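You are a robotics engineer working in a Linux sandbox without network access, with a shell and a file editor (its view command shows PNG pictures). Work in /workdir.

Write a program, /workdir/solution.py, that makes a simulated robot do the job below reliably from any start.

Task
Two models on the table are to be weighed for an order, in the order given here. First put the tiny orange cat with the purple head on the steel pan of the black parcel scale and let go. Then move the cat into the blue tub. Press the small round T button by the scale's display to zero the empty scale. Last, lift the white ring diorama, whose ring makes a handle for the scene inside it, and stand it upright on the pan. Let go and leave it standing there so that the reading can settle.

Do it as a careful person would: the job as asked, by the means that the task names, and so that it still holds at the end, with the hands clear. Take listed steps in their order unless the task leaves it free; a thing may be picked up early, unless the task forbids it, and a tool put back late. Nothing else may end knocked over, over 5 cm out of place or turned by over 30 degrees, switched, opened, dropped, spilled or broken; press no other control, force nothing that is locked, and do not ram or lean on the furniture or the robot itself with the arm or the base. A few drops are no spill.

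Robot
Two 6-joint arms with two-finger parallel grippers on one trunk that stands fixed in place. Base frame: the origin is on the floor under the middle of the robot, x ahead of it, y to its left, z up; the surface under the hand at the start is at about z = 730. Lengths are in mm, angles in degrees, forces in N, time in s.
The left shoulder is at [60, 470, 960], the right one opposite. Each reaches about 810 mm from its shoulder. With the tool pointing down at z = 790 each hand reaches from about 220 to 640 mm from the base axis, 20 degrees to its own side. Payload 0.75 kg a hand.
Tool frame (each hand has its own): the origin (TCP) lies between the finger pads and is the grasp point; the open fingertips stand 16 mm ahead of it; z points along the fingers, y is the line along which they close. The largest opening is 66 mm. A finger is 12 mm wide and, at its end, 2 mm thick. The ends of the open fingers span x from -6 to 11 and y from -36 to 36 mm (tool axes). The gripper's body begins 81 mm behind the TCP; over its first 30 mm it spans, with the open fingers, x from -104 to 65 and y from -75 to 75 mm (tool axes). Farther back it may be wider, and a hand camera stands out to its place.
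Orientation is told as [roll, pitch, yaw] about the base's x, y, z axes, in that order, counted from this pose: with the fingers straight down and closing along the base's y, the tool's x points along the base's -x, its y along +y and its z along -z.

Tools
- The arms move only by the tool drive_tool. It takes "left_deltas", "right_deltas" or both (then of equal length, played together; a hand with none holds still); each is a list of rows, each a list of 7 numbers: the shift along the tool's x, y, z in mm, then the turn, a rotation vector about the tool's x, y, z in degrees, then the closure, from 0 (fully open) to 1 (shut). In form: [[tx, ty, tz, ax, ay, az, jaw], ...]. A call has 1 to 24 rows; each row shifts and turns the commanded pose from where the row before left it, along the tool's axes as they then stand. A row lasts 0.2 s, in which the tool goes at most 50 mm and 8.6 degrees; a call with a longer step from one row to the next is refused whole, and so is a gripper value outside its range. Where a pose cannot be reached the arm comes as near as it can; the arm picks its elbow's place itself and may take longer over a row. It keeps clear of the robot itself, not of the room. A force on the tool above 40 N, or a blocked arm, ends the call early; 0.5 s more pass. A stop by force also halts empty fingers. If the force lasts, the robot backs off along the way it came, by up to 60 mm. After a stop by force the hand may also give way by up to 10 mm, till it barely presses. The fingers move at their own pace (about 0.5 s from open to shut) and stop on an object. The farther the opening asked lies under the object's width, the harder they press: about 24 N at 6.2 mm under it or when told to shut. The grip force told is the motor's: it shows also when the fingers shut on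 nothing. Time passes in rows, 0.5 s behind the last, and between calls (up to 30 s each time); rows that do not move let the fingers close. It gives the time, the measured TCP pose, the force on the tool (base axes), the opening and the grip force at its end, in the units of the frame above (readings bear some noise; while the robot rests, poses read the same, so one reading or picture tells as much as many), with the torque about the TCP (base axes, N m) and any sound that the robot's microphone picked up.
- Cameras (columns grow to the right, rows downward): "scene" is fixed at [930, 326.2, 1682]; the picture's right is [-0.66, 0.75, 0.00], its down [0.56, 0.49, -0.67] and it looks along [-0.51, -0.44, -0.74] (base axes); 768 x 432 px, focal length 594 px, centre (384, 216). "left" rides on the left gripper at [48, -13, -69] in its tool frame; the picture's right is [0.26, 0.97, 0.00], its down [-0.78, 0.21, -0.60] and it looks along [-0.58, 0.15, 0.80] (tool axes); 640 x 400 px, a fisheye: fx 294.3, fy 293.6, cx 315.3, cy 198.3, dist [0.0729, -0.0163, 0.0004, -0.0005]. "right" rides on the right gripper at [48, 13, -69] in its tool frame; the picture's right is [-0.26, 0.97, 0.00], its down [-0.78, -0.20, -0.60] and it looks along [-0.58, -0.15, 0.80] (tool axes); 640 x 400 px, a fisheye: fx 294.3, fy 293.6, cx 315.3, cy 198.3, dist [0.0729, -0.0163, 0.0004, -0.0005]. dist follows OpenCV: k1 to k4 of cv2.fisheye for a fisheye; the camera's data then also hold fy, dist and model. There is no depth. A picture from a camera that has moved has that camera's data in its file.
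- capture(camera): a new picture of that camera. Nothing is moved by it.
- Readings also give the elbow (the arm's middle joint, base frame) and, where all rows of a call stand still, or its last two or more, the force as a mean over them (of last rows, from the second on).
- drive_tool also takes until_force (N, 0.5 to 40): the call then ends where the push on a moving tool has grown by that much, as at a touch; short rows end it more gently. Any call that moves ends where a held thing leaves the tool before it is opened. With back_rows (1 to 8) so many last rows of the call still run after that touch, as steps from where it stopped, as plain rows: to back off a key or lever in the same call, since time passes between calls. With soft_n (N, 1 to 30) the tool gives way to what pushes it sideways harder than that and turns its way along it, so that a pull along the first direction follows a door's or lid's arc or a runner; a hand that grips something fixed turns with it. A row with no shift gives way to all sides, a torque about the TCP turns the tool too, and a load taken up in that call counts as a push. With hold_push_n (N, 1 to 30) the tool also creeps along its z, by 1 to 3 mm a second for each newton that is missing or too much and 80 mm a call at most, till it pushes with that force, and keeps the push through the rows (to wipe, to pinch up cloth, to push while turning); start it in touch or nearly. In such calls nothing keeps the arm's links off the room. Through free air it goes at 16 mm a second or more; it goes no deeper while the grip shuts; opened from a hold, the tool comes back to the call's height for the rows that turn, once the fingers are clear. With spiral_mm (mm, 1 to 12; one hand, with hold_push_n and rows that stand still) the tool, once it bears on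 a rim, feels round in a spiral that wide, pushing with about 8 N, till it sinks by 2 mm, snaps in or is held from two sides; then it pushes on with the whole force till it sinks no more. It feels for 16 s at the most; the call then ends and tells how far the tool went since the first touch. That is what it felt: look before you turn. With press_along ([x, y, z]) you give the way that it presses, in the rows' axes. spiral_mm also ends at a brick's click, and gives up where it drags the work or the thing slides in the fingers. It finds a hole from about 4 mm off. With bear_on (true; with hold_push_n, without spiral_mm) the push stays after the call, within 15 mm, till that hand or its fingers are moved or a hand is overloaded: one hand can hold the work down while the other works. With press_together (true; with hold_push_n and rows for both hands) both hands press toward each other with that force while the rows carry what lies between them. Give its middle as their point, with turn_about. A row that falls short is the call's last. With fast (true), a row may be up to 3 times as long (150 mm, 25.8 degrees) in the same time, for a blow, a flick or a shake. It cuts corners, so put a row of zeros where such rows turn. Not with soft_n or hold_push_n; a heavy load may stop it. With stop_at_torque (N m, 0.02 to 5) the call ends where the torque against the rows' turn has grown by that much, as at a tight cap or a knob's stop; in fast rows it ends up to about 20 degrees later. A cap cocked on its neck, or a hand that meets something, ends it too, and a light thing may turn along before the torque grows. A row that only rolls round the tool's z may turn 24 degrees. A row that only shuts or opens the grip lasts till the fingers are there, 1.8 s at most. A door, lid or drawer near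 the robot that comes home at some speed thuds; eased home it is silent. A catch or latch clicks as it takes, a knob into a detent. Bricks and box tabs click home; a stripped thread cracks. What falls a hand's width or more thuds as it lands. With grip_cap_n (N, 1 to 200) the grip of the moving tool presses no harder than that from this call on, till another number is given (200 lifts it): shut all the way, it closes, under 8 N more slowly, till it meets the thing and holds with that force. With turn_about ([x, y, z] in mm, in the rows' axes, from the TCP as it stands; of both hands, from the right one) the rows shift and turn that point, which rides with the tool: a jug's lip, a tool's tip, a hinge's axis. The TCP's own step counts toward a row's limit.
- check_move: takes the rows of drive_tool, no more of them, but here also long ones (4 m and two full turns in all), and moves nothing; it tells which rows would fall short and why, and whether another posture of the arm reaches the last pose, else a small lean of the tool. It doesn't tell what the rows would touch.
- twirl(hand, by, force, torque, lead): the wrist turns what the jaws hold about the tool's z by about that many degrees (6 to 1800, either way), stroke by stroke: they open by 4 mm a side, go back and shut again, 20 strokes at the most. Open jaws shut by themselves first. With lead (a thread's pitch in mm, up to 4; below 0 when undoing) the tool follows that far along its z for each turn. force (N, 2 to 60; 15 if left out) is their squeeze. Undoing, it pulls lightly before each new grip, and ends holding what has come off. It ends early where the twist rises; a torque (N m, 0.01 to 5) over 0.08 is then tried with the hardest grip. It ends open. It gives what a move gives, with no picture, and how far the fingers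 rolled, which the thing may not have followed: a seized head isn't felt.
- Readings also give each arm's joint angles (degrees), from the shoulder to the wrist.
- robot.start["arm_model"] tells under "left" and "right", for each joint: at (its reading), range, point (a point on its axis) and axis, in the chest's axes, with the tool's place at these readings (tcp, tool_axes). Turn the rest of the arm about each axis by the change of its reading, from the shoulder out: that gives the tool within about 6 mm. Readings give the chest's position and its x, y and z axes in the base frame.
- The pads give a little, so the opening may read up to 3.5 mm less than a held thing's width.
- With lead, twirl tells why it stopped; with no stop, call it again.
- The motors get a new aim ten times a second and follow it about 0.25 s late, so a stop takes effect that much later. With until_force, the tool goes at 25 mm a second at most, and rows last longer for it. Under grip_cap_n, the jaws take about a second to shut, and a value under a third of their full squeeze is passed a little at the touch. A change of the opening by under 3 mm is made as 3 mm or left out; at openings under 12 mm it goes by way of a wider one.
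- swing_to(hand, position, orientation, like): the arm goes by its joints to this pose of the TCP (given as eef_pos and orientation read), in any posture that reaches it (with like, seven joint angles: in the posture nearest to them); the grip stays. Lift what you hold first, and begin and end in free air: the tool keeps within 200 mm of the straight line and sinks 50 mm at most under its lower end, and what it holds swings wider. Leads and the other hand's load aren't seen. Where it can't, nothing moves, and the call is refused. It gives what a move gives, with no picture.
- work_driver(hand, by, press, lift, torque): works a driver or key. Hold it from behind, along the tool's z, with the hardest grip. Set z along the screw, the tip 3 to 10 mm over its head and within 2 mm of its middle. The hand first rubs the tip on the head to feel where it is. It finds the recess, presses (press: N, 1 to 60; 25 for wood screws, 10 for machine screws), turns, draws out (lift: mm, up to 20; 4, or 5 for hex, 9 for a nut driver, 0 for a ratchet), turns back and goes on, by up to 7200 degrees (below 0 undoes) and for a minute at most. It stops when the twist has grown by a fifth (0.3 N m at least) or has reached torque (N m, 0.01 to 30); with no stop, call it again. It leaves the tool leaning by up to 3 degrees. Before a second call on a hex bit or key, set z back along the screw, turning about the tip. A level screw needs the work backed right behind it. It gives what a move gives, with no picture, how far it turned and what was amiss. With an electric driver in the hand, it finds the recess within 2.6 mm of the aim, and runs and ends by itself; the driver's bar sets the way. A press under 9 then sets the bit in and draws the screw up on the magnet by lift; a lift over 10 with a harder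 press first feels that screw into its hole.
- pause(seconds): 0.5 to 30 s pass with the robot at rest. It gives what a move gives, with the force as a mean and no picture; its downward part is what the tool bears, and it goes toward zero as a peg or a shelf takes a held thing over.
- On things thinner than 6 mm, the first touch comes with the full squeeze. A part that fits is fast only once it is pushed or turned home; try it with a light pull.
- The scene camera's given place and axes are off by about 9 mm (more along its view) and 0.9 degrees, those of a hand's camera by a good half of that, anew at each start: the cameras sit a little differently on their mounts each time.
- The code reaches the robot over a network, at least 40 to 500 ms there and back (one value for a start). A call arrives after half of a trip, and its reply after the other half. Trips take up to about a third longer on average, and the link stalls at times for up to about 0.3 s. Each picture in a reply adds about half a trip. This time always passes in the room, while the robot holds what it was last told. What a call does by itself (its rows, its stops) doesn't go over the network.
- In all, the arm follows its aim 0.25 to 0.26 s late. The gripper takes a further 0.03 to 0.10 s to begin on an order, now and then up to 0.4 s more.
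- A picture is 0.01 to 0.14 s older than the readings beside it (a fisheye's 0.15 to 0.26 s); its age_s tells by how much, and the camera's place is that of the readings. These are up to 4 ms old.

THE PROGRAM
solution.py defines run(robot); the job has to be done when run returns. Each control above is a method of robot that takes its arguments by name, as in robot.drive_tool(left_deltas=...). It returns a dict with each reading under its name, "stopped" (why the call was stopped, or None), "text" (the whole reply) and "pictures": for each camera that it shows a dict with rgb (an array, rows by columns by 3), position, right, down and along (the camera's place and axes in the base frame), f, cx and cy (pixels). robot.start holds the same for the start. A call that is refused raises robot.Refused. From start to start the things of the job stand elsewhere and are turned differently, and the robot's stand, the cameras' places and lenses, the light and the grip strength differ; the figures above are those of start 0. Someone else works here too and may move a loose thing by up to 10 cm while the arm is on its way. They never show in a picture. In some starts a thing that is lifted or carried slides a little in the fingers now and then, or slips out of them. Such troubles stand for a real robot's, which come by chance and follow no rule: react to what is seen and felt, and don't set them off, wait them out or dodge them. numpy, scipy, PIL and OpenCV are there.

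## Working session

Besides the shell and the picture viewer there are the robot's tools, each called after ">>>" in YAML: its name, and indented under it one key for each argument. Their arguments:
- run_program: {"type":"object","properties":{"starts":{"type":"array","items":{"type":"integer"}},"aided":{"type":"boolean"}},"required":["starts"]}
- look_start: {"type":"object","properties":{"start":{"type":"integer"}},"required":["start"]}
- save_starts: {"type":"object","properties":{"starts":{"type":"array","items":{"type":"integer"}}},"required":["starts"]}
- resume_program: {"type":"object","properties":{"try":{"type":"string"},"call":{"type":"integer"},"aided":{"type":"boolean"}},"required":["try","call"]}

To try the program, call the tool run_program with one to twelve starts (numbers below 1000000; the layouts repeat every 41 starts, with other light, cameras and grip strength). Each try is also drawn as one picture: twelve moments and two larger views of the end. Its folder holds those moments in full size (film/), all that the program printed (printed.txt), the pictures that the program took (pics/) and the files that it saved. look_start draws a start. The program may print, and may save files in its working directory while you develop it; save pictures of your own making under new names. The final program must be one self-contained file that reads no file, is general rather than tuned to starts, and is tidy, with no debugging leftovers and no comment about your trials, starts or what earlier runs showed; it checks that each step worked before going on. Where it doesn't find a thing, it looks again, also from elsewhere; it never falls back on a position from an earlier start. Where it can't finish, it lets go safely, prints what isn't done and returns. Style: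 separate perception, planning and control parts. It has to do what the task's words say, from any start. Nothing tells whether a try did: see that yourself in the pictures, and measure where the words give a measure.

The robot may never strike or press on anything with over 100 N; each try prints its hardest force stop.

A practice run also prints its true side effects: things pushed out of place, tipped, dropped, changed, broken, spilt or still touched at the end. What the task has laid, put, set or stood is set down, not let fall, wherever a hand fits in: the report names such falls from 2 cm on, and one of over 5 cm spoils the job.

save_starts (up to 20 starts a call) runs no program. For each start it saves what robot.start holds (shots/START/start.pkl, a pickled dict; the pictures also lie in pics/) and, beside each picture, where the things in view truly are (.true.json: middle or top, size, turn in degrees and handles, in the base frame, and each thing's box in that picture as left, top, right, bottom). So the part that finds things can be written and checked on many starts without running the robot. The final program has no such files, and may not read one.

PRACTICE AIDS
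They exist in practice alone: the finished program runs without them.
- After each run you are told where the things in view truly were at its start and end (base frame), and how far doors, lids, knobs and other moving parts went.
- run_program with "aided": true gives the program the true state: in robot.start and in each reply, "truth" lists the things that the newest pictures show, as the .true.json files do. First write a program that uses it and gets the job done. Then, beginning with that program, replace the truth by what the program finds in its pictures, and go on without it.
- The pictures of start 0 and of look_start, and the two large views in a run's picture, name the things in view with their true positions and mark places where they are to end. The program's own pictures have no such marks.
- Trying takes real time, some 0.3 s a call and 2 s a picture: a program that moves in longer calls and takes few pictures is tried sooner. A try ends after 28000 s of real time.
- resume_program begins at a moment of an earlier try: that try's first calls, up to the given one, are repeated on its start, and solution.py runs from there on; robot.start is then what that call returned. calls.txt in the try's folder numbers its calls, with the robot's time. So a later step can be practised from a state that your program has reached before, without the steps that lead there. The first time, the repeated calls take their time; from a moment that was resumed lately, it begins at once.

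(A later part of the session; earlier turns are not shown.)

```bash
cd /workdir && sed -n 312,328p src/d_planning.py; cat dev/p3.py; cat dev/rec.py; cat dev/ed.py; ls runs | tail -30
```

```text
def posture_cost(q, slack):
    """Twisted wrists, joints near their limits and a straight wrist cost something. So does a
    stretched arm, in which the joints' friction reads as a large force."""
    twist = (q[:, 3] / (70 * DEG)) ** 2 + (q[:, 5] / (130 * DEG)) ** 2
    shortfalls = [3 - slack / (2 * DEG), 2 - np.abs(q[:, 4]) / (12 * DEG),
                  (46 * DEG - q[:, 2]) / (5 * DEG), (35 * DEG - q[:, 2]) / (1.5 * DEG)]
    return twist + (np.maximum(shortfalls, 0) ** 2).sum(0)


def rate_stops(mover, handling, spots, tilts, along_fingers):
    """The ways in which a hand can hold a thing at the spots and rise from there, best first.
    With `along_fingers` it also has room to come in that way."""
    fits = mover.room.clearance(standing(spots.place).apply(handling.body.centre), handling.body, may_touch=True)
    index, tilt, bend = grid_of(np.flatnonzero(fits > LEAST_CLEARANCE), tilts, [-1, 1]).T
    index = index.astype(int)
    tool = standing(spots.place[index]) @ handling.hold(tilt)
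    q, slack = mover.solve(tool, bend)
# the planner on true layouts
import sys,pickle,time;sys.path[:0]=['dev','.']
from p1 import *
class A:
    def __init__(s,h): s.chain=CH[h];s.opening=66;s.q=None
def make(s):
    P,g=setup(s);S=Sight(CH,{h:tool_reading(st,h).inverse()@Picture(h,st['pictures'][h]).read_pose for h in SIDES});S.ground=g
    for k in('scale','ring','tub'): S.expect(k,standing(P[k]))
    S.expect('cat',standing(P['cat']));arms={h:A(h) for h in SIDES};pl=Planner(S,arms);pl.trust_map()
    for h in SIDES: arms[h].q=pl.rest_posture(h)
    return S,pl,arms
if __name__=='__main__':
  for s in (map(int,sys.argv[1:]) if sys.argv[1:] else range(41)):
    S,pl,arms=make(s);out='%2d'%s;t0=time.time()
    for e in(CAT_TO_PAN,CAT_TO_TUB,RING_TO_PAN):
        out+=' |'
        for leg in range(4):
            for h in SIDES: arms[h].q=pl.rest_posture(h);arms[h].opening=48 if e.thing=='cat' else 66
            r=pl.pick_up(e.thing,e.spots(S.pose(e.support)))
            if r is None and pl.ring_bars_the_way(e.thing,e.spots(S.pose(e.support))): r=pl.pick_up_ring_to_put_aside(pan_spots_for_ring(S.pose('scale'))) or r
            if r is None: out+=' NOGRIP';break
            aim,load=r;H=load.handling;a=arms[aim.side];out+=' '+H.anchor[0].upper()
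            if pl.path(aim.side,pl.posture(aim,back=HOVER)) is None: out+=' NOAPPROACH'
            a.q=pl.posture(aim,up=H.lift);el=a.q[2];a.opening=21 if load.name=='cat' else 44
            r=pl.set_down(load,None,load.relay) if load.relay else pl.set_down(load,e.support,e.spots(S.pose(e.support)))
            if r is None: out+=' NOPLACE';break
            aim,path=r;D=pl.descent(load,aim,18);f=(a.chain.tool(D[-1])@load.in_tool).pos;h=f[2]-S.level(f);out+=' %s t%3.0f e%3.0f'%(aim.side[0],load.tilt/DEG,min(el,path[-1][2])/DEG)+(' h%2.0f'%h if e is CAT_TO_TUB else '')
            p=pl._frame(aim.anchor)@aim.tool@H.hold(np.array(load.tilt)).inverse();S.expect(load.name,standing([*p.pos[:2],S.level(p.pos),p.yaw]))
            if not load.relay: break
            out+=' > %s'%p.pos[:2]
    print(out,'%.0fs'%(time.time()-t0),flush=True)


# ---- development recorder
import pickle, time, traceback, functools
np.set_printoptions(precision=1, suppress=True, linewidth=220)
_LOG, _NOTES, _T0, _NOW = [], [], time.time(), dict(t=0, n=0, truth={})
def note(*a):
    _NOTES.append("[%d t%.0f] " % (_NOW["n"], _NOW["t"]) + " ".join(map(str, a)))
def _pack(r):
    r = dict(r)
    if r.get("pictures"):
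        r["pictures"] = {c: dict(p, rgb=cv2.imencode(".png", np.asarray(p["rgb"]))[1]) for c, p in r["pictures"].items()}
    return r
class _Rec:
    def __init__(s, robot):
        s._r, s.start, s.Refused = robot, robot.start, robot.Refused
        _LOG.append(("start", {}, _pack(robot.start)))
    def __getattr__(s, name):
        def call(**kw):
            _NOW["n"] += 1
            try:
                r = getattr(s._r, name)(**kw)
            except s.Refused as e:
                _LOG.append((name, kw, str(e))); note("REFUSED", name, e); raise
            _LOG.append((name, kw, _pack(r))); _NOW["t"] = r.get("time_s", _NOW["t"])
            if r.get("stopped"): note("STOPPED", r["stopped"])
            for line in r["text"].splitlines():
                if "sound" in line or "hear" in line: note("SOUND", line)
            if name == "capture": _NOW["truth"] = {t["name"]: t for t in reversed(r.get("truth") or [])}
            return r
        return call
_NAMES = dict(scale="parcel scale", ring="ring diorama", tub="sorting tub", cat="model cat")
def _trace(cls, name, after):
    f = getattr(cls, name)
    @functools.wraps(f)
    def g(s, *a, **k):
        t = time.time()
        try: r = f(s, *a, **k)
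        except Setback as e:
            note("setback in", name, e); raise
        note(name, after(s, r, *a, **k), "(%.1fs)" % (time.time() - t) if cls is Planner else "")
        return r
    setattr(cls, name, g)
def _seen(s, r, pic, held=None):
    out = pic.camera + " ff%d" % s.finger_fits.get(pic.camera, 0)
    for n in r:
        t = _NOW["truth"].get(_NAMES[n]); p = s.pose(n)
        out += " %s%s" % (n, "*" if len(s.sightings[n]) == 1 else "")
        out += str(p.pos[:2] - t["centre"][:2]) if t else str(p.pos[:2].round())
        if n == "cat": out += "" if s.cat_is_upright() else "LYING"
    return out
def _az(pl, aim):
    t = pl._frame(aim.anchor) @ aim.tool
    return "%s pos %s az/tilt %s q %s" % (aim.side, t.pos, np.array(azimuth_and_tilt(t.rot)) / DEG, pl.posture(aim) / DEG)
_trace(Sight, "digest", _seen)
_trace(Arm, "follow", lambda s, r, path, pace: "%s pace %d err %s F %s elbow %.0f w %.1f" % (s.side, pace, s.chain.tool(s.q).pos - s.chain.tool(np.atleast_2d(path)[-1]).pos, np.array(s.reply[s.side + "_wrist_force"]).round(), s.q[2] / DEG, s.opening))
_trace(Arm, "lower", lambda s, r, p: "%d steps, at %.1f of first, %.1f over last" % (len(p), _ho(s, p[0]), _ho(s, p[-1])))
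_trace(Arm, "grip", lambda s, r, o, rows=1: "%s %d -> %.1f" % (s.side, o, s.opening))
for _n in ("pick_up", "pick_up_ring_to_put_aside"): _trace(Planner, _n, lambda s, r, *a: r and r[1].handling.anchor + " " + _az(s, r[0]) + (" RELAY" if r[1].relay else ""))
_trace(Planner, "set_down", lambda s, r, *a: r and _az(s, r[0]) + " nodes %d" % len(r[1]))
_trace(Planner, "press", lambda s, r: r and _az(s, r))
_trace(Planner, "view", lambda s, r, side, t, d: "%s %s -> %s" % (side, t, None if r is None else r / DEG))
_trace(Planner, "path", lambda s, r, side, *a: "%s %s" % (side, "NONE" if r is None else len(r)))
_run = run
def run(robot):
    try:
        _run(_Rec(robot))
    except Exception:
        print(traceback.format_exc()[-1500:])
    finally:
        print("calls %d, pictures %d, t %.0f, real %.0f" % (_NOW["n"], sum(c[0] == "capture" for c in _LOG), _NOW["t"], time.time() - _T0))
        if not getattr(robot, "__dict__", {}).get("replay"):
            pickle.dump(_LOG, open("log.pkl", "wb")); open("notes.txt", "w").write("\n".join(_NOTES) + "\n")
_ho = Arm._height_over
def _height_over(s, q):
    r = _ho(s, q)
    if _NOW.get("ho") != _NOW["n"]: _NOW["ho"] = _NOW["n"]; note("   feel over %.1f z %.1f Fz %.1f" % (r, s.chain.tool(s.q).pos[2], s.reply[s.side + "_wrist_force"][2]))
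    return r
Arm._height_over = _height_over
class F:
    def __init__(s,p): s.p='/workdir/src/'+p;s.s=open(s.p).read()
    def rep(s,a,b):
        assert s.s.count(a)==1,(s.s.count(a),a)
        s.s=s.s.replace(a,b);return s
    def cut(s,a,b,new):
        assert s.s.count(a)==1,(s.s.count(a),a)
        i=s.s.index(a);j=s.s.index(b,i+1) if b else len(s.s);s.s=s.s[:i]+new+s.s[j:];return s
    def __enter__(s): return s
    def __exit__(s,t,*a):
        if t is None: open(s.p,'w').write(s.s)
013_start40
014_start123
014_start124
014_start125
014_start126
014_start127
014_start128
014_start129
014_start130
014_start131
014_start132
014_start133
014_start134
015_start132
016_start132
017_start132
018_start132
019_start132
020_start132
021_start129
022_start129
023_start128
023_start135
023_start136
023_start138
023_start140
023_start142
023_start144
023_start146
024_start140
```

```bash
cd /workdir && cat src/c_perception.py
```

```text
# ======================================================================================
# Perception: the cat
# ======================================================================================

CAT_BELLY_HEIGHT, CAT_HEAD_HEIGHT, CAT_HEIGHT = 10.0, 32.0, 40.0
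WORK_AREA = np.array([[200.0, -520.0], [900.0, 420.0]])
CatSpot = namedtuple("CatSpot", "pixels pixels_per_mm")


def in_work_area(points):
    return ((points[..., :2] > WORK_AREA[0]) & (points[..., :2] < WORK_AREA[1])).all(-1)


def on_level(picture, camera, pixels, level):
    """Where the rays through some pixels meet a level plane (far away if they don't)."""
    rays = picture.rays(pixels) @ camera.rot.T
    return camera.pos + rays * ((camera.pos[2] - level) / np.maximum(-rays[..., 2], 1e-3))[..., None]


def hull_middle(mask):
    points = np.argwhere(mask)[:, ::-1].astype(np.float32)
    moments = cv2.moments(cv2.convexHull(points))
    return np.array([moments["m10"], moments["m01"]]) / moments["m00"] if moments["m00"] else points.mean(0)


def spot_cats(picture, camera, level):
    """Purple blobs of a head's size that touch an orange blob of a body's size: their pixels (belly, head).
    `level` tells the height of the surface under a point."""
    r, g, b = cv2.split(cv2.GaussianBlur(picture.rgb.astype(np.float32), (0, 0), 0.6))
    purple = (b - g > 0.24 * b + 6) & (r - g > 0.05 * b) & (b > 0.9 * r)
    orange = (r - g > 0.3 * r + 6) & (r - b > 0.5 * r + 6) & (g > 0.22 * r) & (g > 0.9 * b)
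    heads, bodies = ndimage.label(purple)[0], ndimage.label(orange)[0]
    spots = []
    for label in np.flatnonzero(np.bincount(heads.ravel())[1:] >= 8) + 1:
        head = heads == label
        pixel = hull_middle(head)
        point = on_level(picture, camera, pixel, TABLE_Z + SCALE_HEIGHT + CAT_HEAD_HEIGHT)
        point = on_level(picture, camera, pixel, level(point) + CAT_HEAD_HEIGHT)
        scale = picture.focal[0] / np.linalg.norm(point - camera.pos)
        if not (in_work_area(point) and 45 < head.sum() / scale ** 2 < 330):
            continue
        distance = ndimage.distance_transform_edt(~head) / scale
        neck = np.bincount(bodies[orange & (distance < 3 + 2 / scale)], minlength=1).argmax()
        body = orange & (bodies == neck) & (distance < 32)
        whole = np.argwhere(head | body)[:, ::-1]
        if 110 < body.sum() / scale ** 2 < 750 and picture.shows(whole).mean() > 0.97:
            spots.append(CatSpot(np.array([hull_middle(body), pixel]), scale))
    return spots


# ======================================================================================
# Perception: one estimate of the things' places and of the arms' and cameras' errors
# ======================================================================================

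Offsets = namedtuple("Offsets", "joints base")

# An arm's errors: six joints, the base's shift, the hand camera's turn and shift on its mount.
ARM_SPREAD = np.array([1.5 * DEG] * 3 + [3 * DEG] * 3 + [5, 5, 4] + [0.4 * DEG] * 3 + [4, 4, 8])
ARM_DRIFT = np.array([0.06 * DEG] * 3 + [0.15 * DEG] * 3 + [0.4] * 3 + [0] * 6)
SCENE_SPREAD = np.array([1 * DEG] * 3 + [9, 9, 18])
SIGHTING_NOISE = np.array([0.12 * DEG] * 3 + [0.5] * 3)
SURPRISE = 45.0


class Belief:
    """An iterated Kalman filter. A thing is (x, y, z, yaw); the cat is its belly and its head."""

    SIZES = {"left": 15, "right": 15, "scene": 6, "scale": 4, "ring": 4, "tub": 4, "cat": 6}

    def __init__(self, chains, mounts):
        self.chains, self.mounts = chains, mounts
        ends = np.cumsum(list(self.SIZES.values()))
        self.block = {name: np.arange(end - size, end) for (name, size), end in zip(self.SIZES.items(), ends)}
        self.mean, self.cov, self.known = np.zeros(ends[-1]), np.zeros((ends[-1],) * 2), set()
        for name, spread in (("left", ARM_SPREAD), ("right", ARM_SPREAD), ("scene", SCENE_SPREAD)):
            self.reset(name, 0, spread)

    def __getitem__(self, name):
        return self.mean[self.block[name]]

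    def reset(self, name, mean, spread):
        index = self.block[name]
        self.mean[index] = mean
        self.cov[index, :] = self.cov[:, index] = 0
        self.cov[index, index] = np.square(spread)
        self.known.add(name)

    def loosen(self, name, spread):
        index = self.block[name]
        self.cov[index, index] += np.square(spread)

    def offsets(self, side):
        return Offsets(self[side][:6], self[side][6:9])

    def mount(self, side, state=None):
        """The hand camera's pose in the tool's frame."""
        return self.mounts[side] @ nudge((self.mean if state is None else state)[self.block[side][9:]])

    def camera(self, picture, state=None):
        errors = (self.mean if state is None else state)[self.block[picture.camera]]
        if picture.camera == "scene":
            return picture.read_pose @ nudge(errors)
        true, read = (self.chains[picture.camera].tool(picture.q + error) for error in (errors[:6], 0))
        return true.shifted(errors[6:9]) @ read.inverse() @ picture.read_pose @ nudge(errors[9:])

    def absorb(self, residual, names, afresh=None):
        """Takes in a measurement, given as its residual in standard deviations, unless it is too
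        surprising. With `afresh` (mean, spread) the last of the names starts over from there."""
        before = self.mean.copy(), self.cov.copy(), set(self.known)
        if afresh:
            self.reset(names[-1], *afresh)
        state, index = self.mean.copy(), np.concatenate([self.block[name] for name in names])
        for _ in range(4):
            error = residual(state)
            slopes = np.zeros((len(error), len(state)))
            slopes[:, index] = np.transpose([residual(state + step) - error
                                             for step in 1e-5 * np.eye(len(state))[index]]) / 1e-5
            error = error + slopes @ (self.mean - state)
            expected = slopes @ self.cov @ slopes.T + np.eye(len(error))
            gain = np.linalg.solve(expected, slopes @ self.cov).T
            state = self.mean - gain @ error
        if error @ np.linalg.solve(expected, error) > SURPRISE:
            self.mean, self.cov, self.known = before
            return False
        self.mean, self.cov = state, self.cov - gain @ expected @ gain.T
        return True


def fit_residual(fit, predict, edge_noise=0.4):
    """An outline fit as a measurement of the pose in the camera's frame that `predict` gives."""
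    weight = 1 / (edge_noise * np.sqrt(max(1, len(fit.misfits) / 20)))
    factor = np.linalg.qr(np.column_stack([fit.slopes, fit.misfits]) * weight, mode="r")[:6]
    noise = np.eye(6) + (factor[:, :6] * SIGHTING_NOISE ** 2) @ factor[:, :6].T
    factor = np.linalg.solve(np.linalg.cholesky(noise), factor)
    back = fit.pose.inverse()

    def residual(state):
        change = predict(state) @ back
        return factor @ np.concatenate([vector_of_rot(change.rot), change.pos, [1]])
    return residual


# ======================================================================================
# Perception: a map of the table and of what else stands on it
# ======================================================================================

class Ground:
    """Cells that nearly all pictures show as something other than table or background are clutter."""

    CELL = 6.0
    CORNER = np.array([*WORK_AREA[0], TABLE_Z + 3])
    SHAPE = (117, 157, 34)

    def __init__(self):
        self.cells = self.CORNER + self.CELL * grid_of(*map(np.arange, self.SHAPE))
        self.empty, self.filled = np.zeros(self.SHAPE, int), np.zeros(self.SHAPE, int)
        self.wooden, self.vacant = np.zeros(self.SHAPE[:2], int), np.zeros(self.SHAPE, bool)
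        self.clutter_gap = np.full(self.SHAPE, 999.0)
        self._set_table(ndimage.binary_erosion(np.ones(self.SHAPE[:2]), iterations=20))

    def _set_table(self, table):
        self.table_gap = (ndimage.distance_transform_edt(~table) - ndimage.distance_transform_edt(table)) * self.CELL
        self.near_edge = self.CORNER[0] + self.CELL * table.any(1).argmax()

    @staticmethod
    def classify(picture):
        """Masks of the wooden top and of other things on it, or None if the picture is washed out."""
        r, g, b = cv2.split(cv2.GaussianBlur(picture.rgb.astype(np.float32), (0, 0), 0.8) + 1)
        green, blue = g / r, b / r
        likely = (r > 90) & (np.abs(green - 0.87) < 0.13) & (np.abs(blue - 0.62) < 0.24)
        if likely.mean() < 0.05 or (r[likely] > 252).mean() > 0.35:
            return None
        green, blue = green - np.median(green[likely]), blue - np.median(blue[likely])
        wood = (np.abs(green - 0.35 * blue) < 0.07) & (blue > -0.22) & (blue < 0.15) & (r > 60)
        brightest, dimmest = np.maximum(np.maximum(r, g), b), np.minimum(np.minimum(r, g), b)
        grey = (brightest - dimmest < 14 + 0.12 * brightest) & (brightest < 0.62 * np.median(r[likely]))
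        other = cv2.morphologyEx((~(wood | grey | (b > r) & (g > r))).astype(np.uint8), cv2.MORPH_OPEN, np.ones((3, 3)))
        return wood, cv2.dilate(other, np.ones((5, 5))) > 0

    def add(self, picture, camera):
        masks = self.classify(picture)
        if masks is not None:
            pixels = picture.project(camera.inverse().apply(self.cells)).reshape(self.SHAPE + (2,))
            shown, other = picture.shows(pixels), picture.nearest(masks[1], pixels)
            self.filled += shown & other
            self.empty += shown & ~other
            self.wooden += shown[..., 0] & picture.nearest(masks[0], pixels[:, :, 0])

    def vacate(self, pose, half):
        """Notes the box (half its width and length, its height) that a known thing fills: there is table
        under it and no clutter in it. Tells whether the map had clutter there."""
        inside = (np.abs(pose.inverse().apply(self.cells)) < half).all(1).reshape(self.SHAPE)
        self.vacant |= inside
        return (self.clutter_gap[inside] < 0).any()

    def update(self):
        parts = ndimage.label((self.filled >= 3) & (self.filled > 3 * self.empty) & ~self.vacant)[0]
        standing_parts = np.flatnonzero(np.bincount(parts[:, :, :7].ravel())[1:] >= 12) + 1
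        clutter = np.isin(parts, standing_parts)
        self.clutter_gap = np.full(self.SHAPE, 999.0)
        if clutter.any():
            self.clutter_gap = (ndimage.distance_transform_edt(~clutter) - 0.5) * self.CELL
        wood = ndimage.binary_opening(self.wooden >= 2, iterations=2) | self.vacant[..., 0]
        if wood.any():
            hull = cv2.convexHull(np.argwhere(wood)[:, ::-1].astype(np.int32))
            self._set_table(cv2.fillConvexPoly(np.zeros(wood.shape, np.uint8), hull, 1) > 0)

    def _look_up(self, field, points):
        cell = ((points - self.CORNER) / self.CELL)[:, :field.ndim]
        within = np.clip(cell, 0, np.array(field.shape) - 1)
        return ndimage.map_coordinates(field, within.T, order=1), np.linalg.norm(cell - within, axis=1) * self.CELL

    def clutter_distance(self, points):
        return np.hypot(*self._look_up(self.clutter_gap, points))

    def beyond_table(self, points):
        """How far points lie outside the table's outline (below 0: inside)."""
        return sum(self._look_up(self.table_gap, points))


# ======================================================================================
# Perception: from pictures to what is known
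# ======================================================================================

OUTLINES = {"ring": ring_edges(), "tub": tub_edges(), "scale": scale_edges()}
HULLS = {"ring": np.vstack([OUTLINES["ring"].point, grid_of([-1, 1], [-1, 1], [0, 2]) * RING_FOOT_HALF]),
         "tub": OUTLINES["tub"].point, "scale": OUTLINES["scale"].point,
         "cat": grid_of([-16, 16], [-16, 16], [-6, CAT_HEIGHT])}
EDGE_NOISE = {"ring": 0.4, "tub": 1.0, "scale": 0.4}
FIT_SPREAD = np.array([0.05, 0.05, 0.05, 10, 10, 10])
FARTHEST_SHIFT = 140.0


class Sight:
    """Keeps the belief and the map up to date with the pictures that it is given."""

    def __init__(self, chains, mounts):
        self.belief, self.ground = Belief(chains, mounts), Ground()
        self.finger_fits = dict.fromkeys(SIDES, 0)
        self.postures, self.eyes = {}, {side: [] for side in SIDES}
        self.sightings = {name: [] for name in ("scale", "ring", "tub", "cat")}
        self.unmapped, self.vacated = [], {}

    def knows(self, name):
        return name in self.belief.known

    def forget(self, name):
        self.belief.known.discard(name)
        self.sightings[name] = []

    def expect(self, name, pose):
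        """A thing has been let go of at about this pose, but hasn't been seen there yet."""
        self.sightings[name] = []
        if name == "cat":
            belly_and_head = pose.apply(np.outer([CAT_BELLY_HEIGHT, CAT_HEAD_HEIGHT], UP))
            self.belief.reset(name, belly_and_head.ravel(), [6, 6, 1.5, 7, 7, 3])
        else:
            self.belief.reset(name, [*pose.pos, pose.yaw], [8, 8, 0.4, 5 * DEG])

    def places(self):
        return {name: self.pose(name) for name in filter(self.knows, self.sightings)}

    def moved_since(self, places):
        changes = {name: pose.inverse() @ self.pose(name) for name, pose in places.items() if self.knows(name)}
        return [name for name, change in changes.items()
                if np.linalg.norm(change.pos) > 14 or abs(change.yaw) > (25 if name == "cat" else 6) * DEG]

    def pose(self, name):
        """Where a thing stands. "head" is the point under the cat's head."""
        if name in OUTLINES:
            return standing(self.belief[name])
        belly, head = self.belief["cat"].reshape(2, 3)
        yaw = 0.0 if self.cat_is_upright() else np.arctan2(*(head - belly)[1::-1])
        return standing([*(head if name == "head" else belly)[:2], self.level(belly), yaw])

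    def cat_is_upright(self):
        belly, head = self.belief["cat"].reshape(2, 3)
        return unit(head - belly)[2] > 0.6

    def lies_within(self, points, name, half, middle=(0, 0)):
        if not self.knows(name):
            return np.zeros(np.shape(points)[:-1], bool)
        inside = self.pose(name).inverse().apply(np.atleast_2d(points))[:, :2] - middle
        return (np.abs(inside) < half).all(1).reshape(np.shape(points)[:-1])

    def level(self, points):
        """The height of the surface under points."""
        return (TABLE_Z + SCALE_HEIGHT * self.lies_within(points, "scale", SCALE_HALF)
                + TUB_FLOOR * self.lies_within(points, "tub", TUB_HALF))

    def digest(self, picture, held=None):
        """Learns from a picture and returns the names of the things seen in it."""
        if picture.camera in SIDES:
            self._allow_for_drift(picture)
            if held is None and picture.opening > 35 and self.finger_fits[picture.camera] < 3:
                self.finger_fits[picture.camera] += self._sight_fingers(picture)
            to_camera = self.belief.mount(picture.camera).inverse()
            for hull in finger_hulls(picture.opening):
                picture.hide(to_camera.apply(hull))
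            eye, earlier = self.belief.camera(picture).pos, self.eyes[picture.camera]
            if held is not None:
                picture.hide(to_camera.apply(held.outline))
            elif all(np.linalg.norm(eye - other) > 60 for other in earlier):
                self.unmapped.append(picture)
                earlier.append(eye)
        seen = []
        for name in ("scale", "ring", "tub", "scale", "cat"):
            if name not in seen and (held is None or held.name != name):
                if self._sight_cat(picture) if name == "cat" else self._sight_outline(picture, name):
                    seen.append(name)
                    self.sightings[name].append(picture.camera)
                if name == "ring" and self.knows("ring"):
                    self._hide(picture, "ring")
        return seen

    def mapped_ground(self):
        for picture in self.unmapped:
            for name in filter(self.knows, self.sightings):
                self._hide(picture, name)
            self.ground.add(picture, self.belief.camera(picture))
        outdated = bool(self.unmapped)
        for name, pose in self.places().items():
            if self.sightings[name] and not np.allclose(self.vacated.get(name, 0), pose.pos, atol=3):
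                outdated |= self.ground.vacate(pose, np.abs(HULLS[name]).max(0) + 4)
                self.vacated[name] = pose.pos
        if outdated:
            self.ground.update()
        self.unmapped = []
        return self.ground

    def _hide(self, picture, name):
        to_camera = self.belief.camera(picture).inverse()
        if name == "cat":
            around = unit(grid_of(*[[-1, 0, 1]] * 3))
            points = to_camera.apply(np.vstack([point + size * around for point, size
                                                in zip(self.belief["cat"].reshape(2, 3), (16, 11))]))
        else:
            points = (to_camera @ self.pose(name)).apply(HULLS[name])
        if (points[:, 2] > 0).any():
            picture.hide(points)

    def _allow_for_drift(self, picture):
        """An arm's errors change a little with its posture."""
        change = np.linalg.norm(picture.q - self.postures.get(picture.camera, picture.q))
        self.belief.loosen(picture.camera, ARM_DRIFT * np.sqrt(change / (30 * DEG)))
        self.postures[picture.camera] = picture.q

    def _sight_fingers(self, picture):
        side, edges = picture.camera, finger_edges(picture.opening)
        guess = self.belief.mounts[side].inverse()
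        shifts = grid_of(np.arange(-10, 11, 2), np.arange(-10, 11, 2), np.arange(-24, 25, 3))
        poses = Pose(np.broadcast_to(guess.rot, (len(shifts), 3, 3)), guess.pos + shifts)
        for best in search_outline(picture, edges, poses, 1.5, 1):
            fit = fit_outline(picture, edges, best, np.array([0.007] * 3 + [4] * 3), (8, 5, 3))
            if fit.support > 0.78:
                return self.belief.absorb(fit_residual(fit, lambda x: self.belief.mount(side, x).inverse()), [side])
        return False

    def _placed(self, name, places):
        """Poses for rows of (x, y, yaw), on whatever surface is there."""
        places = np.insert(places, 2, TABLE_Z, axis=1)
        if name == "ring":
            places[:, 2] = self.level(places[:, :3])
        return standing(places)

    def _search(self, picture, name, low, high):
        """The best fit of a thing that stands anywhere between two corners."""
        camera, edges = self.belief.camera(picture), OUTLINES[name]
        places = grid_of(np.arange(low[0], high[0], 15), np.arange(low[1], high[1], 15), np.arange(0, 180, 12) * DEG)
        poses = camera.inverse() @ self._placed(name, places)
        poses = poses.pick(picture.inside(picture.project(poses.pos + 40 * poses.rot[..., 2])))
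        turns = np.add.outer([0, 180] if name == "scale" else [0], [-8, -4, 0, 4, 8]).ravel() * DEG
        nearby = grid_of(np.arange(-15, 16, 5), np.arange(-15, 16, 5), turns)
        fits = []
        for rough in search_outline(picture, edges.pick(slice(None, None, 3)), poses, 10, 4):
            rough = camera @ rough
            poses = camera.inverse() @ self._placed(name, nearby + [*rough.pos[:2], rough.yaw])
            fits += [fit_outline(picture, edges, guess, FIT_SPREAD, (12, 7, 4, 2.5))
                     for guess in search_outline(picture, edges, poses, 4, 1)]
        return max(fits, key=lambda fit: (fit.support - 0.5) * fit.seen, default=None)

    def _sight_outline(self, picture, name):
        belief, edges = self.belief, OUTLINES[name]

        def absorb(fit, afresh=None, doubt=1):
            def predict(state):
                return belief.camera(picture, state).inverse() @ standing(state[belief.block[name]])
            return belief.absorb(fit_residual(fit, predict, doubt * EDGE_NOISE[name]), [picture.camera, name], afresh)

        corners = WORK_AREA
        if self.knows(name):
            guess = belief.camera(picture).inverse() @ self.pose(name)
            fit = fit_outline(picture, edges, guess, FIT_SPREAD, (12, 7, 4, 2.5))
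            if fit.support > 0.8 and fit.seen > 0.25 and len(fit.misfits) > 15 and absorb(fit):
                return True
            corners = belief[name][:2] + [[-FARTHEST_SHIFT], [FARTHEST_SHIFT]]
        fit = self._search(picture, name, *corners)
        if fit is None or fit.support < 0.8 or fit.seen < 0.6 or len(fit.misfits) < 25:
            return False
        found = belief.camera(picture) @ fit.pose
        if self.knows(name):
            if name != "scale" and np.cos(found.yaw - belief[name][3]) < 0:
                fit = fit._replace(pose=fit.pose @ standing([0, 0, 0, np.pi]))
                found = belief.camera(picture) @ fit.pose
            if absorb(fit) or absorb(fit, doubt=3):
                return True
            if fit.support < 0.9 and np.linalg.norm(found.pos - belief[name][:3]) < 20:
                return False
        place = self._placed(name, np.array([[*found.pos[:2], found.yaw]])).pos[0]
        return self._found_afresh(name, absorb(fit, ([*place, found.yaw], [60, 60, 0.4, 1])))

    def _sight_cat(self, picture):
        belief, camera = self.belief, self.belief.camera(picture)
        spots = spot_cats(picture, camera, self.level)
        if len(spots) != 1:
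            return False
        spot, = spots

        def residual(state):
            points = belief.camera(picture, state).inverse().apply(state[belief.block["cat"]].reshape(2, 3))
            return (picture.project(points) - spot.pixels).ravel() / (0.6 + 1.2 * spot.pixels_per_mm)

        if self.knows("cat") and belief.absorb(residual, [picture.camera, "cat"]):
            return True
        level = self.level(on_level(picture, camera, spot.pixels[0], TABLE_Z + SCALE_HEIGHT))
        heights = level + np.array([CAT_BELLY_HEIGHT, CAT_HEAD_HEIGHT - 6])
        points = on_level(picture, camera, spot.pixels, heights)
        afresh = (points.ravel(), [40, 40, 1.5, 40, 40, 12])
        return self._found_afresh("cat", belief.absorb(residual, [picture.camera, "cat"], afresh))

    def _found_afresh(self, name, found):
        if found:
            self.sightings[name] = []
        return found
```

```bash
cd /workdir && cat dev/p1.py | head -40; export OMP_NUM_THREADS=1; (timeout 560 python3 dev/p3.py $(seq 0 2 40) > /tmp/base_a.txt &  timeout 560 python3 dev/p3.py $(seq 1 2 40) > /tmp/base_b.txt; wait); sort -n /tmp/base_a.txt /tmp/base_b.txt
```

```text
import sys,pickle,time;sys.path[:0]=['dev','.']
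from lib import *
np.set_printoptions(precision=0,suppress=True,linewidth=200)
L=pickle.load(open('dev/L.pkl','rb'));st=pickle.load(open('shots/0/start.pkl','rb'))
CH={h:Chain(st['arm_model'][h],np.array(st['chest position'])) for h in SIDES}
Off=namedtuple('Off','joints base')(np.zeros(6),np.zeros(3))
class G:
    def __init__(s,T):
        sc=np.array(T['parcel scale']['centre'][:2]);s.sc=sc
        s.c=[(sc+p,r,h) for p,r,h in(((-34,362),24,25),((45,343),28,66),((-35,420),17,40),((30,410),24,36),((75,449),20,48))]
        s.tan=standing([*(sc+[350,190]),730,-145*DEG]).inverse()
    def clutter_distance(s,p):
        return np.min([np.hypot(np.maximum(np.linalg.norm(p[:,:2]-c,axis=1)-r,0),np.maximum(p[:,2]-730-h,0)) for c,r,h in s.c]+[ring_distance(s.tan.apply(p))],0)
    def beyond_table(s,p): return np.maximum(s.sc[0]-120+20-p[:,0],s.sc[1]-215-p[:,1])
    near_edge=property(lambda s:s.sc[0]-120)
def setup(s):
    T=L[s];P={k:np.r_[T[n]['centre'][:2],730,(T[n]['yaw']+(90 if k=='scale' else 0))*DEG] for k,n in dict(scale='parcel scale',ring='ring diorama',tub='sorting tub',cat='model cat').items()}
    return P,G(T)
if __name__=='__main__':
  rng=np.random.default_rng(0)
  for s in range(41):
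    P,g=setup(s);th={k:standing(P[k]) for k in('scale','ring','tub')};none=Spheres.of(np.zeros((0,3)),1);out='%2d'%s;t0=time.time()
    pan=th['scale'].apply(PAN_MIDDLE[None])[0]
    for name,src,goals,az in(('cat',P['cat'][:3],pan_spots('cat',th['scale']),AZIMUTHS),('cat',pan,tub_spots(th['tub']),AZIMUTHS),('ring',P['ring'][:3],pan_spots('ring',th['scale']),P['ring'][3]+np.array([0,np.pi]))):
        H=HANDLING[name];room=Room({k:v for k,v in th.items() if k!=name},g,835,none)
        sources=spots_around(standing([*src,0]),np.zeros((1,3)),az,[0])
        plans=sum([plan_transfers(Mover(h,CH[h],Off,room,H.opening),H,sources,goals) for h in SIDES],[])
        if not plans: out+=' | %-38s'%'NONE';continue
        p=min(plans,key=lambda p:p.cost);hold=H.hold(np.array(p.source.tilt))
        m=Mover(p.side,CH[p.side],Off,room,24 if name=='cat' else 44,H.body.placed(hold.inverse()))
        q=[m.solve((standing(x.place)@hold).shifted(H.lift*UP),np.sign(x.q[4]))[0] for x in(p.source,p.goal)]
        path=find_path(m,*q,rng,hold.rot[2] if H.keep_upright else None,True)
        out+=' | %s t%3.0f az%4.0f>%4.0f h%2.0f c%3.0f '%(p.side[0],p.source.tilt/DEG,wrap(p.source.place[3])/DEG,p.goal.place[3]/DEG,p.goal.place[2]-733 if src is pan else 0,p.cost)+('NOPATH' if path is None else 'n%d z%4.0f'%(len(path),m.tool(path).pos[:,2].max()))
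    print(out,'%.1fs'%(time.time()-t0),flush=True)
 0 | C l t 25 e 45 > [370. -70.] C r t  0 e 65 | H r t-30 e 38 h-14 | R r t-55 e 37 40s
 1 | C r t  5 e 49 | H r t-30 e 37 h-14 | R r t 50 e 44 24s
 2 | C l t 40 e 47 | C r t 35 e 43 h-15 | R r t-55 e 42 8s
 3 | C l t 30 e 43 | C r t  5 e 43 h-15 | R r t-45 e 37 12s
 4 | C r t 25 e 50 | H r t-25 e 42 h-14 | R l t 65 e 40 12s
 5 | C r t 45 e 54 | H r t-25 e 36 h-15 | R l t 65 e 40 17s
 6 | C r t-30 e 75 | H r t-30 e 36 h-14 | R l t 65 e 40 19s
 7 | C r t 35 e 49 | H r t-25 e 39 h-14 | R r t-25 e 42 16s
 8 | C r t  5 e 58 | C r t 35 e 45 h-15 | R l t 55 e 41 14s
 9 | H l t 35 e 45 | C r t 40 e 47 h-15 | R r t-45 e 40 7s
10 | C r t 20 e 44 | H r t 30 e 41 h13 | R r t-25 e 45 22s
11 | C l t 45 e 48 | H r t 30 e 37 h16 | R r t-45 e 38 16s
12 | C r t  0 e 56 | C r t 20 e 39 h-15 | R l t 55 e 41 14s
13 | C r t  0 e 49 | H r t 25 e 34 h-14 | R l t 25 e 41 > [370. -10.] R r t 10 e 43 28s
14 | C l t  0 e 60 > [310. 110.] C r t 15 e 32 | C r t  0 e 47 h-15 | R r t-15 e 48 49s
15 | C r t  5 e 46 | C r t 20 e 42 h-15 | R r t-35 e 44 14s
16 | C l t 45 e 46 | C r t 40 e 44 h-15 | R r t-55 e 40 6s
17 | H r t 35 e 34 | H r t 30 e 37 h16 | R l t 25 e 46 > [370. -40.] R r t  5 e 47 33s
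18 | C r t 30 e 40 | C r t 20 e 46 h-15 | R r t-15 e 45 19s
19 | C r t 20 e 47 | H r t 45 e 41 h 7 | R r t 50 e 41 21s
20 | C r t  0 e 61 | H r t 40 e 41 h-14 | R r t 25 e 46 29s
21 | C r t 15 e 44 | C r t 15 e 48 h-15 | R l t 35 e 43 > [340. -40.] R r t  0 e 49 26s
22 | C r t 30 e 46 | H r t 25 e 37 h 7 | R l t 40 e 45 > [370. -40.] R r t  5 e 47 25s
23 | C r t 35 e 47 | H r t-20 e 37 h-15 | R l t 65 e 39 8s
24 | C l t 45 e 49 | H r t 25 e 36 h 7 | R l t 65 e 40 25s
25 | C r t 10 e 51 | H r t 35 e 35 h-14 | R r t-40 e 43 20s
26 | C l t 30 e 43 | H r t-30 e 37 h-14 | R l t 55 e 41 23s
27 | C r t 40 e 49 | H r t-20 e 38 h-15 | R r t-50 e 43 11s
28 | C r t 40 e 51 | C r t 40 e 42 h-15 | R l t 40 e 41 > [370. -10.] R r t 15 e 47 16s
29 | C r t-20 e 47 | H r t-20 e 35 h-15 | R l t 65 e 42 12s
30 | C r t 20 e 37 | H r t 30 e 34 h13 | R r t 15 e 46 14s
31 | C l t 40 e 47 | H r t 30 e 36 h16 | R l t 65 e 42 14s
32 | C r t 50 e 49 | H r t-30 e 41 h-14 | R r t-35 e 43 18s
33 | C l t  5 e 80 > [370. 110.] C r t 35 e 49 | H r t 30 e 36 h16 | R r t 35 e 45 30s
34 | C r t 20 e 47 | C r t 40 e 43 h-15 | R r t-55 e 37 12s
35 | C l t  0 e 93 > [310. 140.] C r t 25 e 37 | C r t 40 e 42 h-15 | R r t-15 e 43 42s
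36 | C r t 15 e 39 | H r t-25 e 36 h-14 | R r t-15 e 46 25s
37 | C r t 35 e 46 | C r t 35 e 46 h-15 | R r t 25 e 44 12s
38 | C r t 25 e 44 | H r t-25 e 34 h-14 | R l t 65 e 42 21s
39 | C r t 40 e 70 | H r t 30 e 38 h-15 | R l t 65 e 40 10s
40 | C l t  5 e 83 > [310.  80.] C r t 15 e 45 | C r t 40 e 42 h-15 | R r t-50 e 38 37s
```

```bash
cd /workdir && for d in runs/01[0-3]_* runs/023_*; do [ -f $d/notes.txt ] && awk -v d=$d '/pick_up (head|cat)/{k=$4; el=$0} /grip (left|right) 0 ->/{ if(k!=""){printf "%s %s w=%s | ", (n++==0? d:""), k, $NF; k=""} } END{print ""}' $d/notes.txt; done; ls runs/023_start140 runs/024_start140
```

```text
runs/010_start13 cat w=23.4 |  cat w=23.6 | 
runs/010_start17 cat w=19.8 |  cat w=21.8 | 
runs/010_start2 cat w=20.4 |  cat w=19.9 | 
runs/010_start26 cat w=21.1 |  cat w=21.7 | 
runs/010_start33 cat w=20.7 |  cat w=18.9 |  cat w=22.5 | 
runs/010_start7 cat w=19.4 |  cat w=20.9 | 
runs/011_start1 cat w=23.4 |  head w=12.5 | 
runs/011_start10 cat w=22.2 |  head w=13.7 | 
runs/011_start11 cat w=21.6 |  cat w=21.2 |  head w=13.7 | 
runs/011_start14 cat w=22.2 |  cat w=22.6 |  cat w=21.1 | 
runs/011_start19 cat w=21.8 |  head w=14.6 | 
runs/011_start21 cat w=21.8 |  cat w=22.0 | 
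runs/011_start30 cat w=22.0 |  cat w=21.8 |  cat w=22.3 |  head w=15.3 | 
runs/011_start31 cat w=22.6 |  head w=15.9 | 
runs/011_start33 cat w=20.4 |  cat w=20.1 |  head w=13.2 | 
runs/011_start35 cat w=20.6 |  cat w=19.6 |  cat w=21.1 | 
runs/011_start5 cat w=22.1 |  head w=14.2 | 
runs/011_start58 cat w=22.6 |  head w=15.8 |  head w=13.3 | 
runs/012_start100 head w=14.6 |  cat w=24.0 | 
runs/012_start102 cat w=24.2 |  head w=13.7 | 
runs/012_start104 cat w=21.3 |  head w=13.7 | 
runs/012_start106 head w=14.2 |  cat w=22.1 |  head w=13.9 | 
runs/012_start109 cat w=22.6 |  head w=15.3 | 
runs/012_start110 cat w=19.8 |  cat w=20.3 | 
runs/012_start85 cat w=20.9 |  cat w=21.6 | 
runs/012_start88 cat w=19.8 |  head w=16.0 | 
runs/012_start90 cat w=22.1 |  cat w=19.5 | 
runs/012_start94 cat w=23.4 |  cat w=21.2 | 
runs/012_start97 cat w=0.0 |  cat w=22.6 |  cat w=22.6 | 
runs/012_start98 cat w=20.0 |  cat w=21.7 | 
runs/013_start29 cat w=20.9 |  cat w=23.9 |  cat w=21.5 | 
runs/013_start32 cat w=21.4 |  cat w=19.2 |  head w=13.6 |  cat w=22.6 | 
runs/013_start34 cat w=22.6 |  cat w=21.3 |  cat w=22.2 | 
runs/013_start36 cat w=22.3 |  head w=13.3 |  cat w=24.3 | 
runs/013_start37 cat w=21.0 |  cat w=22.0 |  head w=13.6 | 
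runs/013_start38 cat w=21.1 |  head w=18.0 | 
runs/013_start39 cat w=21.1 |  cat w=21.4 | 
runs/013_start40 cat w=19.7 |  cat w=21.2 |  cat w=23.8 |  cat w=21.2 | 
runs/023_start128 cat w=21.6 |  head w=16.0 | 
runs/023_start135 cat w=24.4 |  cat w=21.2 | 
runs/023_start136 cat w=19.1 |  head w=12.5 | 
runs/023_start138 cat w=24.5 |  cat w=21.6 | 
runs/023_start140 cat w=23.0 |  head w=0.0 | 
runs/023_start142 cat w=22.3 |  head w=15.6 | 
runs/023_start144 cat w=21.3 |  cat w=21.1 | 
runs/023_start146 cat w=21.7 |  head w=14.8 | 
runs/023_start140:
calls.txt
film
film.png
log.pkl
notes.txt
pics
printed.txt
solution.py

runs/024_start140:
calls.txt
film
film.png
pics
printed.txt
solution.py
```

```bash
cd /workdir && grep -n -E "pick_up|set_down|grip|setback|lower|STOP" runs/023_start140/notes.txt | head -40
```

```text
6:[4 t16] grip right 66 -> 66.0 
11:[8 t25] grip right 66 -> 66.0 
16:[11 t36] grip right 66 -> 66.0 
21:[15 t49] grip right 66 -> 66.0 
28:[20 t70] grip left 66 -> 66.0 
33:[22 t75] grip left 66 -> 66.0 
38:[25 t83] grip left 66 -> 66.0 
43:[28 t94] grip left 66 -> 66.0 
48:[30 t98] grip left 66 -> 66.0 
54:[33 t106] pick_up cat left pos [322.  109.9 749.9] az/tilt [ 40. -10.] q [-49.3  49.7  85.7 -13.4  46.3 -82. ] RELAY (10.7s)
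55:[34 t116] grip left 48 -> 47.9 
67:[45 t135] grip left 0 -> 23.0 
70:[46 t138] set_down left pos [315.4 169.  749.9] az/tilt [-10. -10.] q [-46.3  47.   91.3  -7.   50.3 -33.4] nodes 3 (0.2s)
83:[58 t157] lower 12 steps, at -14.3 of first, 18.6 over last 
84:[59 t160] grip left 48 -> 48.3 
88:[61 t163] pick_up head right pos [307.5 168.1 768.9] az/tilt [80. 35.] q [ 66.5  74.2  37.5  14.7  32.8 -25. ] (2.2s)
91:[64 t174] grip right 48 -> 47.9 
120:[91 t215] grip right 0 -> 0.0 
121:[92 t216] grip right 48 -> 47.8 
124:[96 t231] grip left 66 -> 66.0 
130:[99 t237] grip left 66 -> 66.0 
138:[106 t259] grip right 66 -> 65.6 
144:[111 t271] grip right 66 -> 65.6 
152:[118 t293] grip left 66 -> 66.0 
158:[121 t299] grip left 66 -> 66.0 
166:[126 t312] grip right 66 -> 65.6 
172:[131 t324] grip right 66 -> 65.6 
180:[137 t343] grip left 66 -> 66.0 
186:[141 t354] grip left 66 -> 66.0 
194:[147 t376] grip right 66 -> 65.6 
200:[151 t386] grip right 66 -> 65.6 
208:[159 t412] grip left 66 -> 66.0 
214:[163 t422] grip left 66 -> 66.0 
222:[168 t438] grip right 66 -> 65.6 
228:[172 t448] grip right 66 -> 65.6 
```

```bash
cd /workdir && for d in runs/023_* runs/012_*; do awk -v d=$d '/feel over/{s=s sprintf(" %s/%s", $5, $7)} / lower /{print substr(d,6), s; s=""}' $d/notes.txt; done | cut -c1-200 | head -70
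```

```text
023_start128  1.2/788.7 1.2/785.8 1.8/783.4 0.8/779.4 0.5/776.1 0.0/772.7 0.8/770.5 2.3/769.0 5.5/769.2
023_start128  -1.9/806.5 -1.4/804.0 -2.4/800.0 -1.3/798.1 -1.9/794.5 -1.7/791.7 -1.6/788.8 -1.5/785.9 -1.1/783.3 -3.2/778.2 -2.2/776.2
023_start128  -0.4/771.1 -0.5/768.0 0.6/766.1 3.0/765.5 5.9/765.4
023_start128  -8.4/956.5 -6.8/955.0 -7.7/951.0 -5.2/950.4 -2.4/950.1
023_start135  0.7/786.7 0.1/783.1 -0.0/780.0 -0.5/776.6 -0.4/773.7 0.1/771.2 3.0/771.1 6.0/771.1
023_start135  1.8/771.3 0.2/766.8 -1.3/762.3 0.8/761.4 -0.3/757.3 -0.0/754.6 1.5/753.1 4.4/753.1
023_start135  -0.8/772.4 1.0/771.2 0.9/768.1 1.8/766.1 4.8/766.1
023_start135  2.5/969.5 2.4/966.4 0.2/961.2 0.5/958.5 1.9/956.9 1.6/953.6 2.1/951.1 4.8/950.8
023_start136  -2.6/782.2 -3.0/778.8 -2.8/776.0 -2.6/773.2 -4.0/768.8 -2.4/767.4 -1.6/765.2 1.4/765.2
023_start136  -2.3/804.9 -3.7/800.5 -1.8/799.4 -2.8/795.4 -2.5/792.7 -1.9/790.3 -4.1/785.1 -3.9/782.3 -5.1/778.1 -4.8/775.4
023_start136  0.3/772.3 1.3/770.3 0.9/766.9 2.1/765.1 5.0/765.0
023_start136  0.1/962.2 -0.5/958.6 1.6/957.7 1.4/954.5 1.0/951.0 1.3/948.3 2.4/946.4 5.3/946.3
023_start138  0.6/787.0 0.4/783.8 0.8/781.2 0.6/778.0 0.7/775.1 0.8/772.3 0.9/769.4 3.7/769.2 6.8/769.3
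023_start138  -0.5/775.8 0.2/773.5 -0.3/770.0 -0.9/766.4 -0.1/764.2 -0.5/760.8 0.4/758.7 3.1/758.4 6.0/758.3
023_start138  -0.9/771.1 -1.0/768.0 -0.0/766.0 2.7/765.8 5.6/765.7
023_start138  1.1/960.9 0.9/957.7 1.1/954.9 -0.6/950.2 0.3/948.1 0.5/945.3 3.3/945.1 5.8/944.6
023_start140  1.0/766.6 1.3/763.9 0.2/759.8 0.1/756.7 0.5/754.1 1.1/751.7 4.0/751.6 6.7/751.3
023_start142  -1.6/782.7 -1.5/779.9 -1.9/776.5 -2.1/773.3 -1.5/770.9 -0.7/768.8 1.2/767.7 4.3/767.8
023_start142  -0.4/805.4 3.4/806.2 4.6/804.4
023_start142  1.0/772.7 -0.3/768.4 1.2/766.9 2.6/765.3 5.4/765.2
023_start142  1.0/955.3 0.6/951.9 0.6/949.0 0.8/946.2 1.4/943.9 2.4/941.9 1.8/938.3 4.6/938.2
023_start144  2.0/789.4 1.4/785.8 1.2/782.6 1.3/779.7 0.9/776.4 1.4/773.9 2.1/771.6 5.1/771.6
023_start144  -3.6/765.3 -4.2/761.7 -3.8/759.1 -4.2/755.7 -1.7/755.2 1.2/755.1
023_start144  -1.3/769.5 -1.3/766.5 -0.2/764.6 2.3/764.1 5.3/764.1
023_start144  -3.2/937.6 -3.6/934.2 -4.1/930.7 -3.6/928.2 -3.6/925.2 -1.3/924.5 1.6/924.4
023_start144  2.2/959.0 1.8/955.6 1.3/952.1 0.6/948.4 1.1/945.9 2.2/944.0 4.3/943.1 7.3/943.1
023_start146  -2.3/787.0 -1.1/785.2 -1.5/781.8 -0.7/779.6 -0.4/776.9 1.2/775.5 4.0/775.4
023_start146  -2.3/784.5 -1.4/782.5 -2.2/778.7 -1.1/776.8 -1.4/773.5 0.5/772.4 3.3/772.2
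023_start146  -0.4/771.8 -0.1/769.1 0.6/766.8 2.0/765.3 4.9/765.2
023_start146  2.9/961.7 3.2/959.1 3.3/956.3 3.7/953.8 3.2/950.4 3.9/948.2 3.7/945.1 6.8/945.3 9.4/945.0
012_start100  -2.0/801.7 -0.7/800.0 -1.8/795.9 -2.2/792.5 -1.3/790.4 1.4/790.1 3.9/789.5
012_start100  -5.0/767.7 -4.0/765.7 -3.8/762.9 -3.0/760.8 -3.7/757.1 -2.3/755.5 0.4/755.2
012_start100  0.1/770.6 0.6/768.1 1.3/765.8 2.7/764.2 5.5/764.1
012_start100  -1.5/955.3 -1.1/952.7 -1.4/949.4 -1.8/946.0 0.4/945.2 1.9/943.7 4.9/943.7
012_start102  0.0/783.6 0.2/780.8 -0.7/776.9 0.0/774.6 0.0/771.6 -0.3/768.3 0.2/765.8 3.1/765.7 6.3/765.9
012_start102  -3.6/793.6 -3.7/790.5 -3.9/787.3 -4.3/783.9 -3.3/781.9 -3.4/778.8 -4.2/775.0 -1.8/774.4 -2.2/771.0 0.7/770.9
012_start102  -0.9/770.1 -0.6/767.4 0.3/765.3 2.2/764.2 5.1/764.1
012_start102  -0.5/961.0 -0.6/957.9 -0.6/954.9 -0.7/951.8 -1.1/948.4 0.1/946.6 2.1/945.6 5.0/945.5
012_start104  0.2/780.6 -0.2/777.3 -1.8/772.7 -0.8/770.7 -0.9/767.6 -1.0/764.5 0.9/763.5 3.7/763.3
012_start104  -0.1/792.8 -2.1/787.8 -1.5/785.3 -1.8/782.0 -0.0/780.8 -1.1/776.7 -1.4/773.4 1.1/772.9 4.1/772.9
012_start104  0.7/772.0 0.6/768.9 1.5/766.8 2.7/765.0 5.6/764.9
012_start104  1.5/941.4 1.7/938.6 1.7/935.6 1.9/932.8 2.3/930.1 1.4/926.2 1.3/923.1 3.7/922.5 6.6/922.4
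012_start104  -0.0/960.0 -0.5/956.5 0.6/954.6 -0.4/950.6 0.8/948.8 1.0/946.0 3.6/945.7
012_start106  3.4/794.0 3.4/791.0 3.1/787.6 3.2/784.7 2.8/781.3 3.7/779.2 4.4/776.9 5.8/775.3 8.9/775.3
012_start106  0.1/783.9 -0.2/780.6 0.0/777.8 -0.3/774.5 0.0/771.8 0.6/769.4 1.3/767.1 4.0/766.8
012_start106  3.0/803.2 3.0/800.2 -0.2/794.0 -0.8/790.4 1.8/790.0 1.2/786.4 0.8/783.0 0.4/779.6 -1.4/774.8 -1.4/771.8
012_start106  0.3/771.7 0.5/768.9 0.9/766.3 2.1/764.5 5.0/764.4
012_start106  5.9/969.6 4.6/965.3 7.6/965.3 7.5/962.2 7.2/958.8 7.2/955.8 6.7/952.3 6.5/949.1 9.3/948.9
012_start109  -0.4/781.0 -0.3/778.1 -0.4/775.0 -0.3/772.1 1.4/770.8 0.4/766.8 1.0/764.4 3.8/764.2
012_start109  -1.8/791.8 -2.6/788.0 -4.3/783.3 -4.8/779.8 -4.5/777.1 -3.6/775.0 -2.2/773.4 0.6/773.2
012_start109  1.5/773.8 2.7/772.0 2.3/768.6 2.8/766.2 5.2/765.6 8.0/765.4
012_start109  1.5/953.4 0.2/949.1 0.6/946.5 1.8/944.7 1.8/941.6 1.2/938.0 1.9/935.7 4.7/935.5
012_start110  1.0/786.2 1.3/783.5 1.0/780.2 -0.1/776.1 1.7/774.9 4.7/774.9
012_start110  1.9/778.4 -0.4/773.1 -0.1/770.4 -1.1/766.4 -0.9/763.6 -0.8/760.7 1.7/760.2 4.7/760.2
012_start110  -0.4/771.4 -0.5/768.3 0.1/765.9 2.7/765.5 5.4/765.2
012_start110  1.9/940.7 2.0/937.8 1.6/934.4 2.8/932.6 2.2/929.0 2.3/926.1 5.0/925.8 7.9/925.7
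012_start110  0.1/959.1 0.5/956.5 0.9/953.9 -0.1/949.9 0.4/947.4 1.2/945.2 3.2/944.2 6.1/944.1
012_start85  2.4/791.2 2.2/788.0 1.1/783.8 1.6/781.3 1.3/778.0 1.6/775.3 4.6/775.3 7.6/775.3
012_start85  0.9/772.3 1.0/769.4 1.5/767.0 1.3/763.8 -2.7/756.8 -0.7/755.8 2.4/755.9
012_start85  -0.3/770.2 0.1/767.6 1.0/765.5 2.6/764.1 5.6/764.1
012_start85  -0.3/961.3 -0.0/958.6 -0.2/955.4 0.3/952.9 -0.0/949.6 0.9/947.5 3.4/947.0 5.7/946.3
012_start88  -2.3/774.7 -1.9/772.1 -1.5/769.6 -2.2/765.9 -1.2/763.9 1.8/763.9
012_start88  4.7/804.9 4.6/801.8 4.5/798.7 4.1/795.3 4.2/792.4 4.5/789.7 4.4/786.6 3.9/783.1 4.0/780.2 4.9/778.1 3.6/773.8 3.8/771.0 6.7/770.9 9.5/770.7
012_start88  -0.7/771.7 -0.6/768.8 0.1/766.5 2.0/765.3 4.8/765.1
012_start88  -4.4/956.6 -7.6/950.4 -6.2/948.8 -6.1/945.9 -4.6/944.4 -2.1/944.0
012_start90  16.9/801.0 16.9/798.0 17.0/795.1 15.4/790.5 14.8/786.9 14.6/783.7 14.1/780.2 16.6/779.7 15.8/775.9 15.6/772.7 16.8/770.9 19.7/770.8
012_start90  -0.0/775.2 -1.4/770.8 -1.3/767.9 0.1/766.3 0.8/764.0 0.3/760.5 -0.4/756.8 0.3/754.5 3.0/754.2
012_start90  -0.5/770.4 -0.1/767.8 1.0/765.9 2.4/764.3 5.2/764.1
012_start90  -2.2/947.5 1.1/947.8 0.8/944.5 -0.4/940.3 0.4/938.1 1.0/935.7 3.8/935.5
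012_start94  0.2/786.7 0.1/783.6 -0.9/779.6 -0.6/776.9 -0.0/774.5 0.6/772.1 3.5/772.1
```

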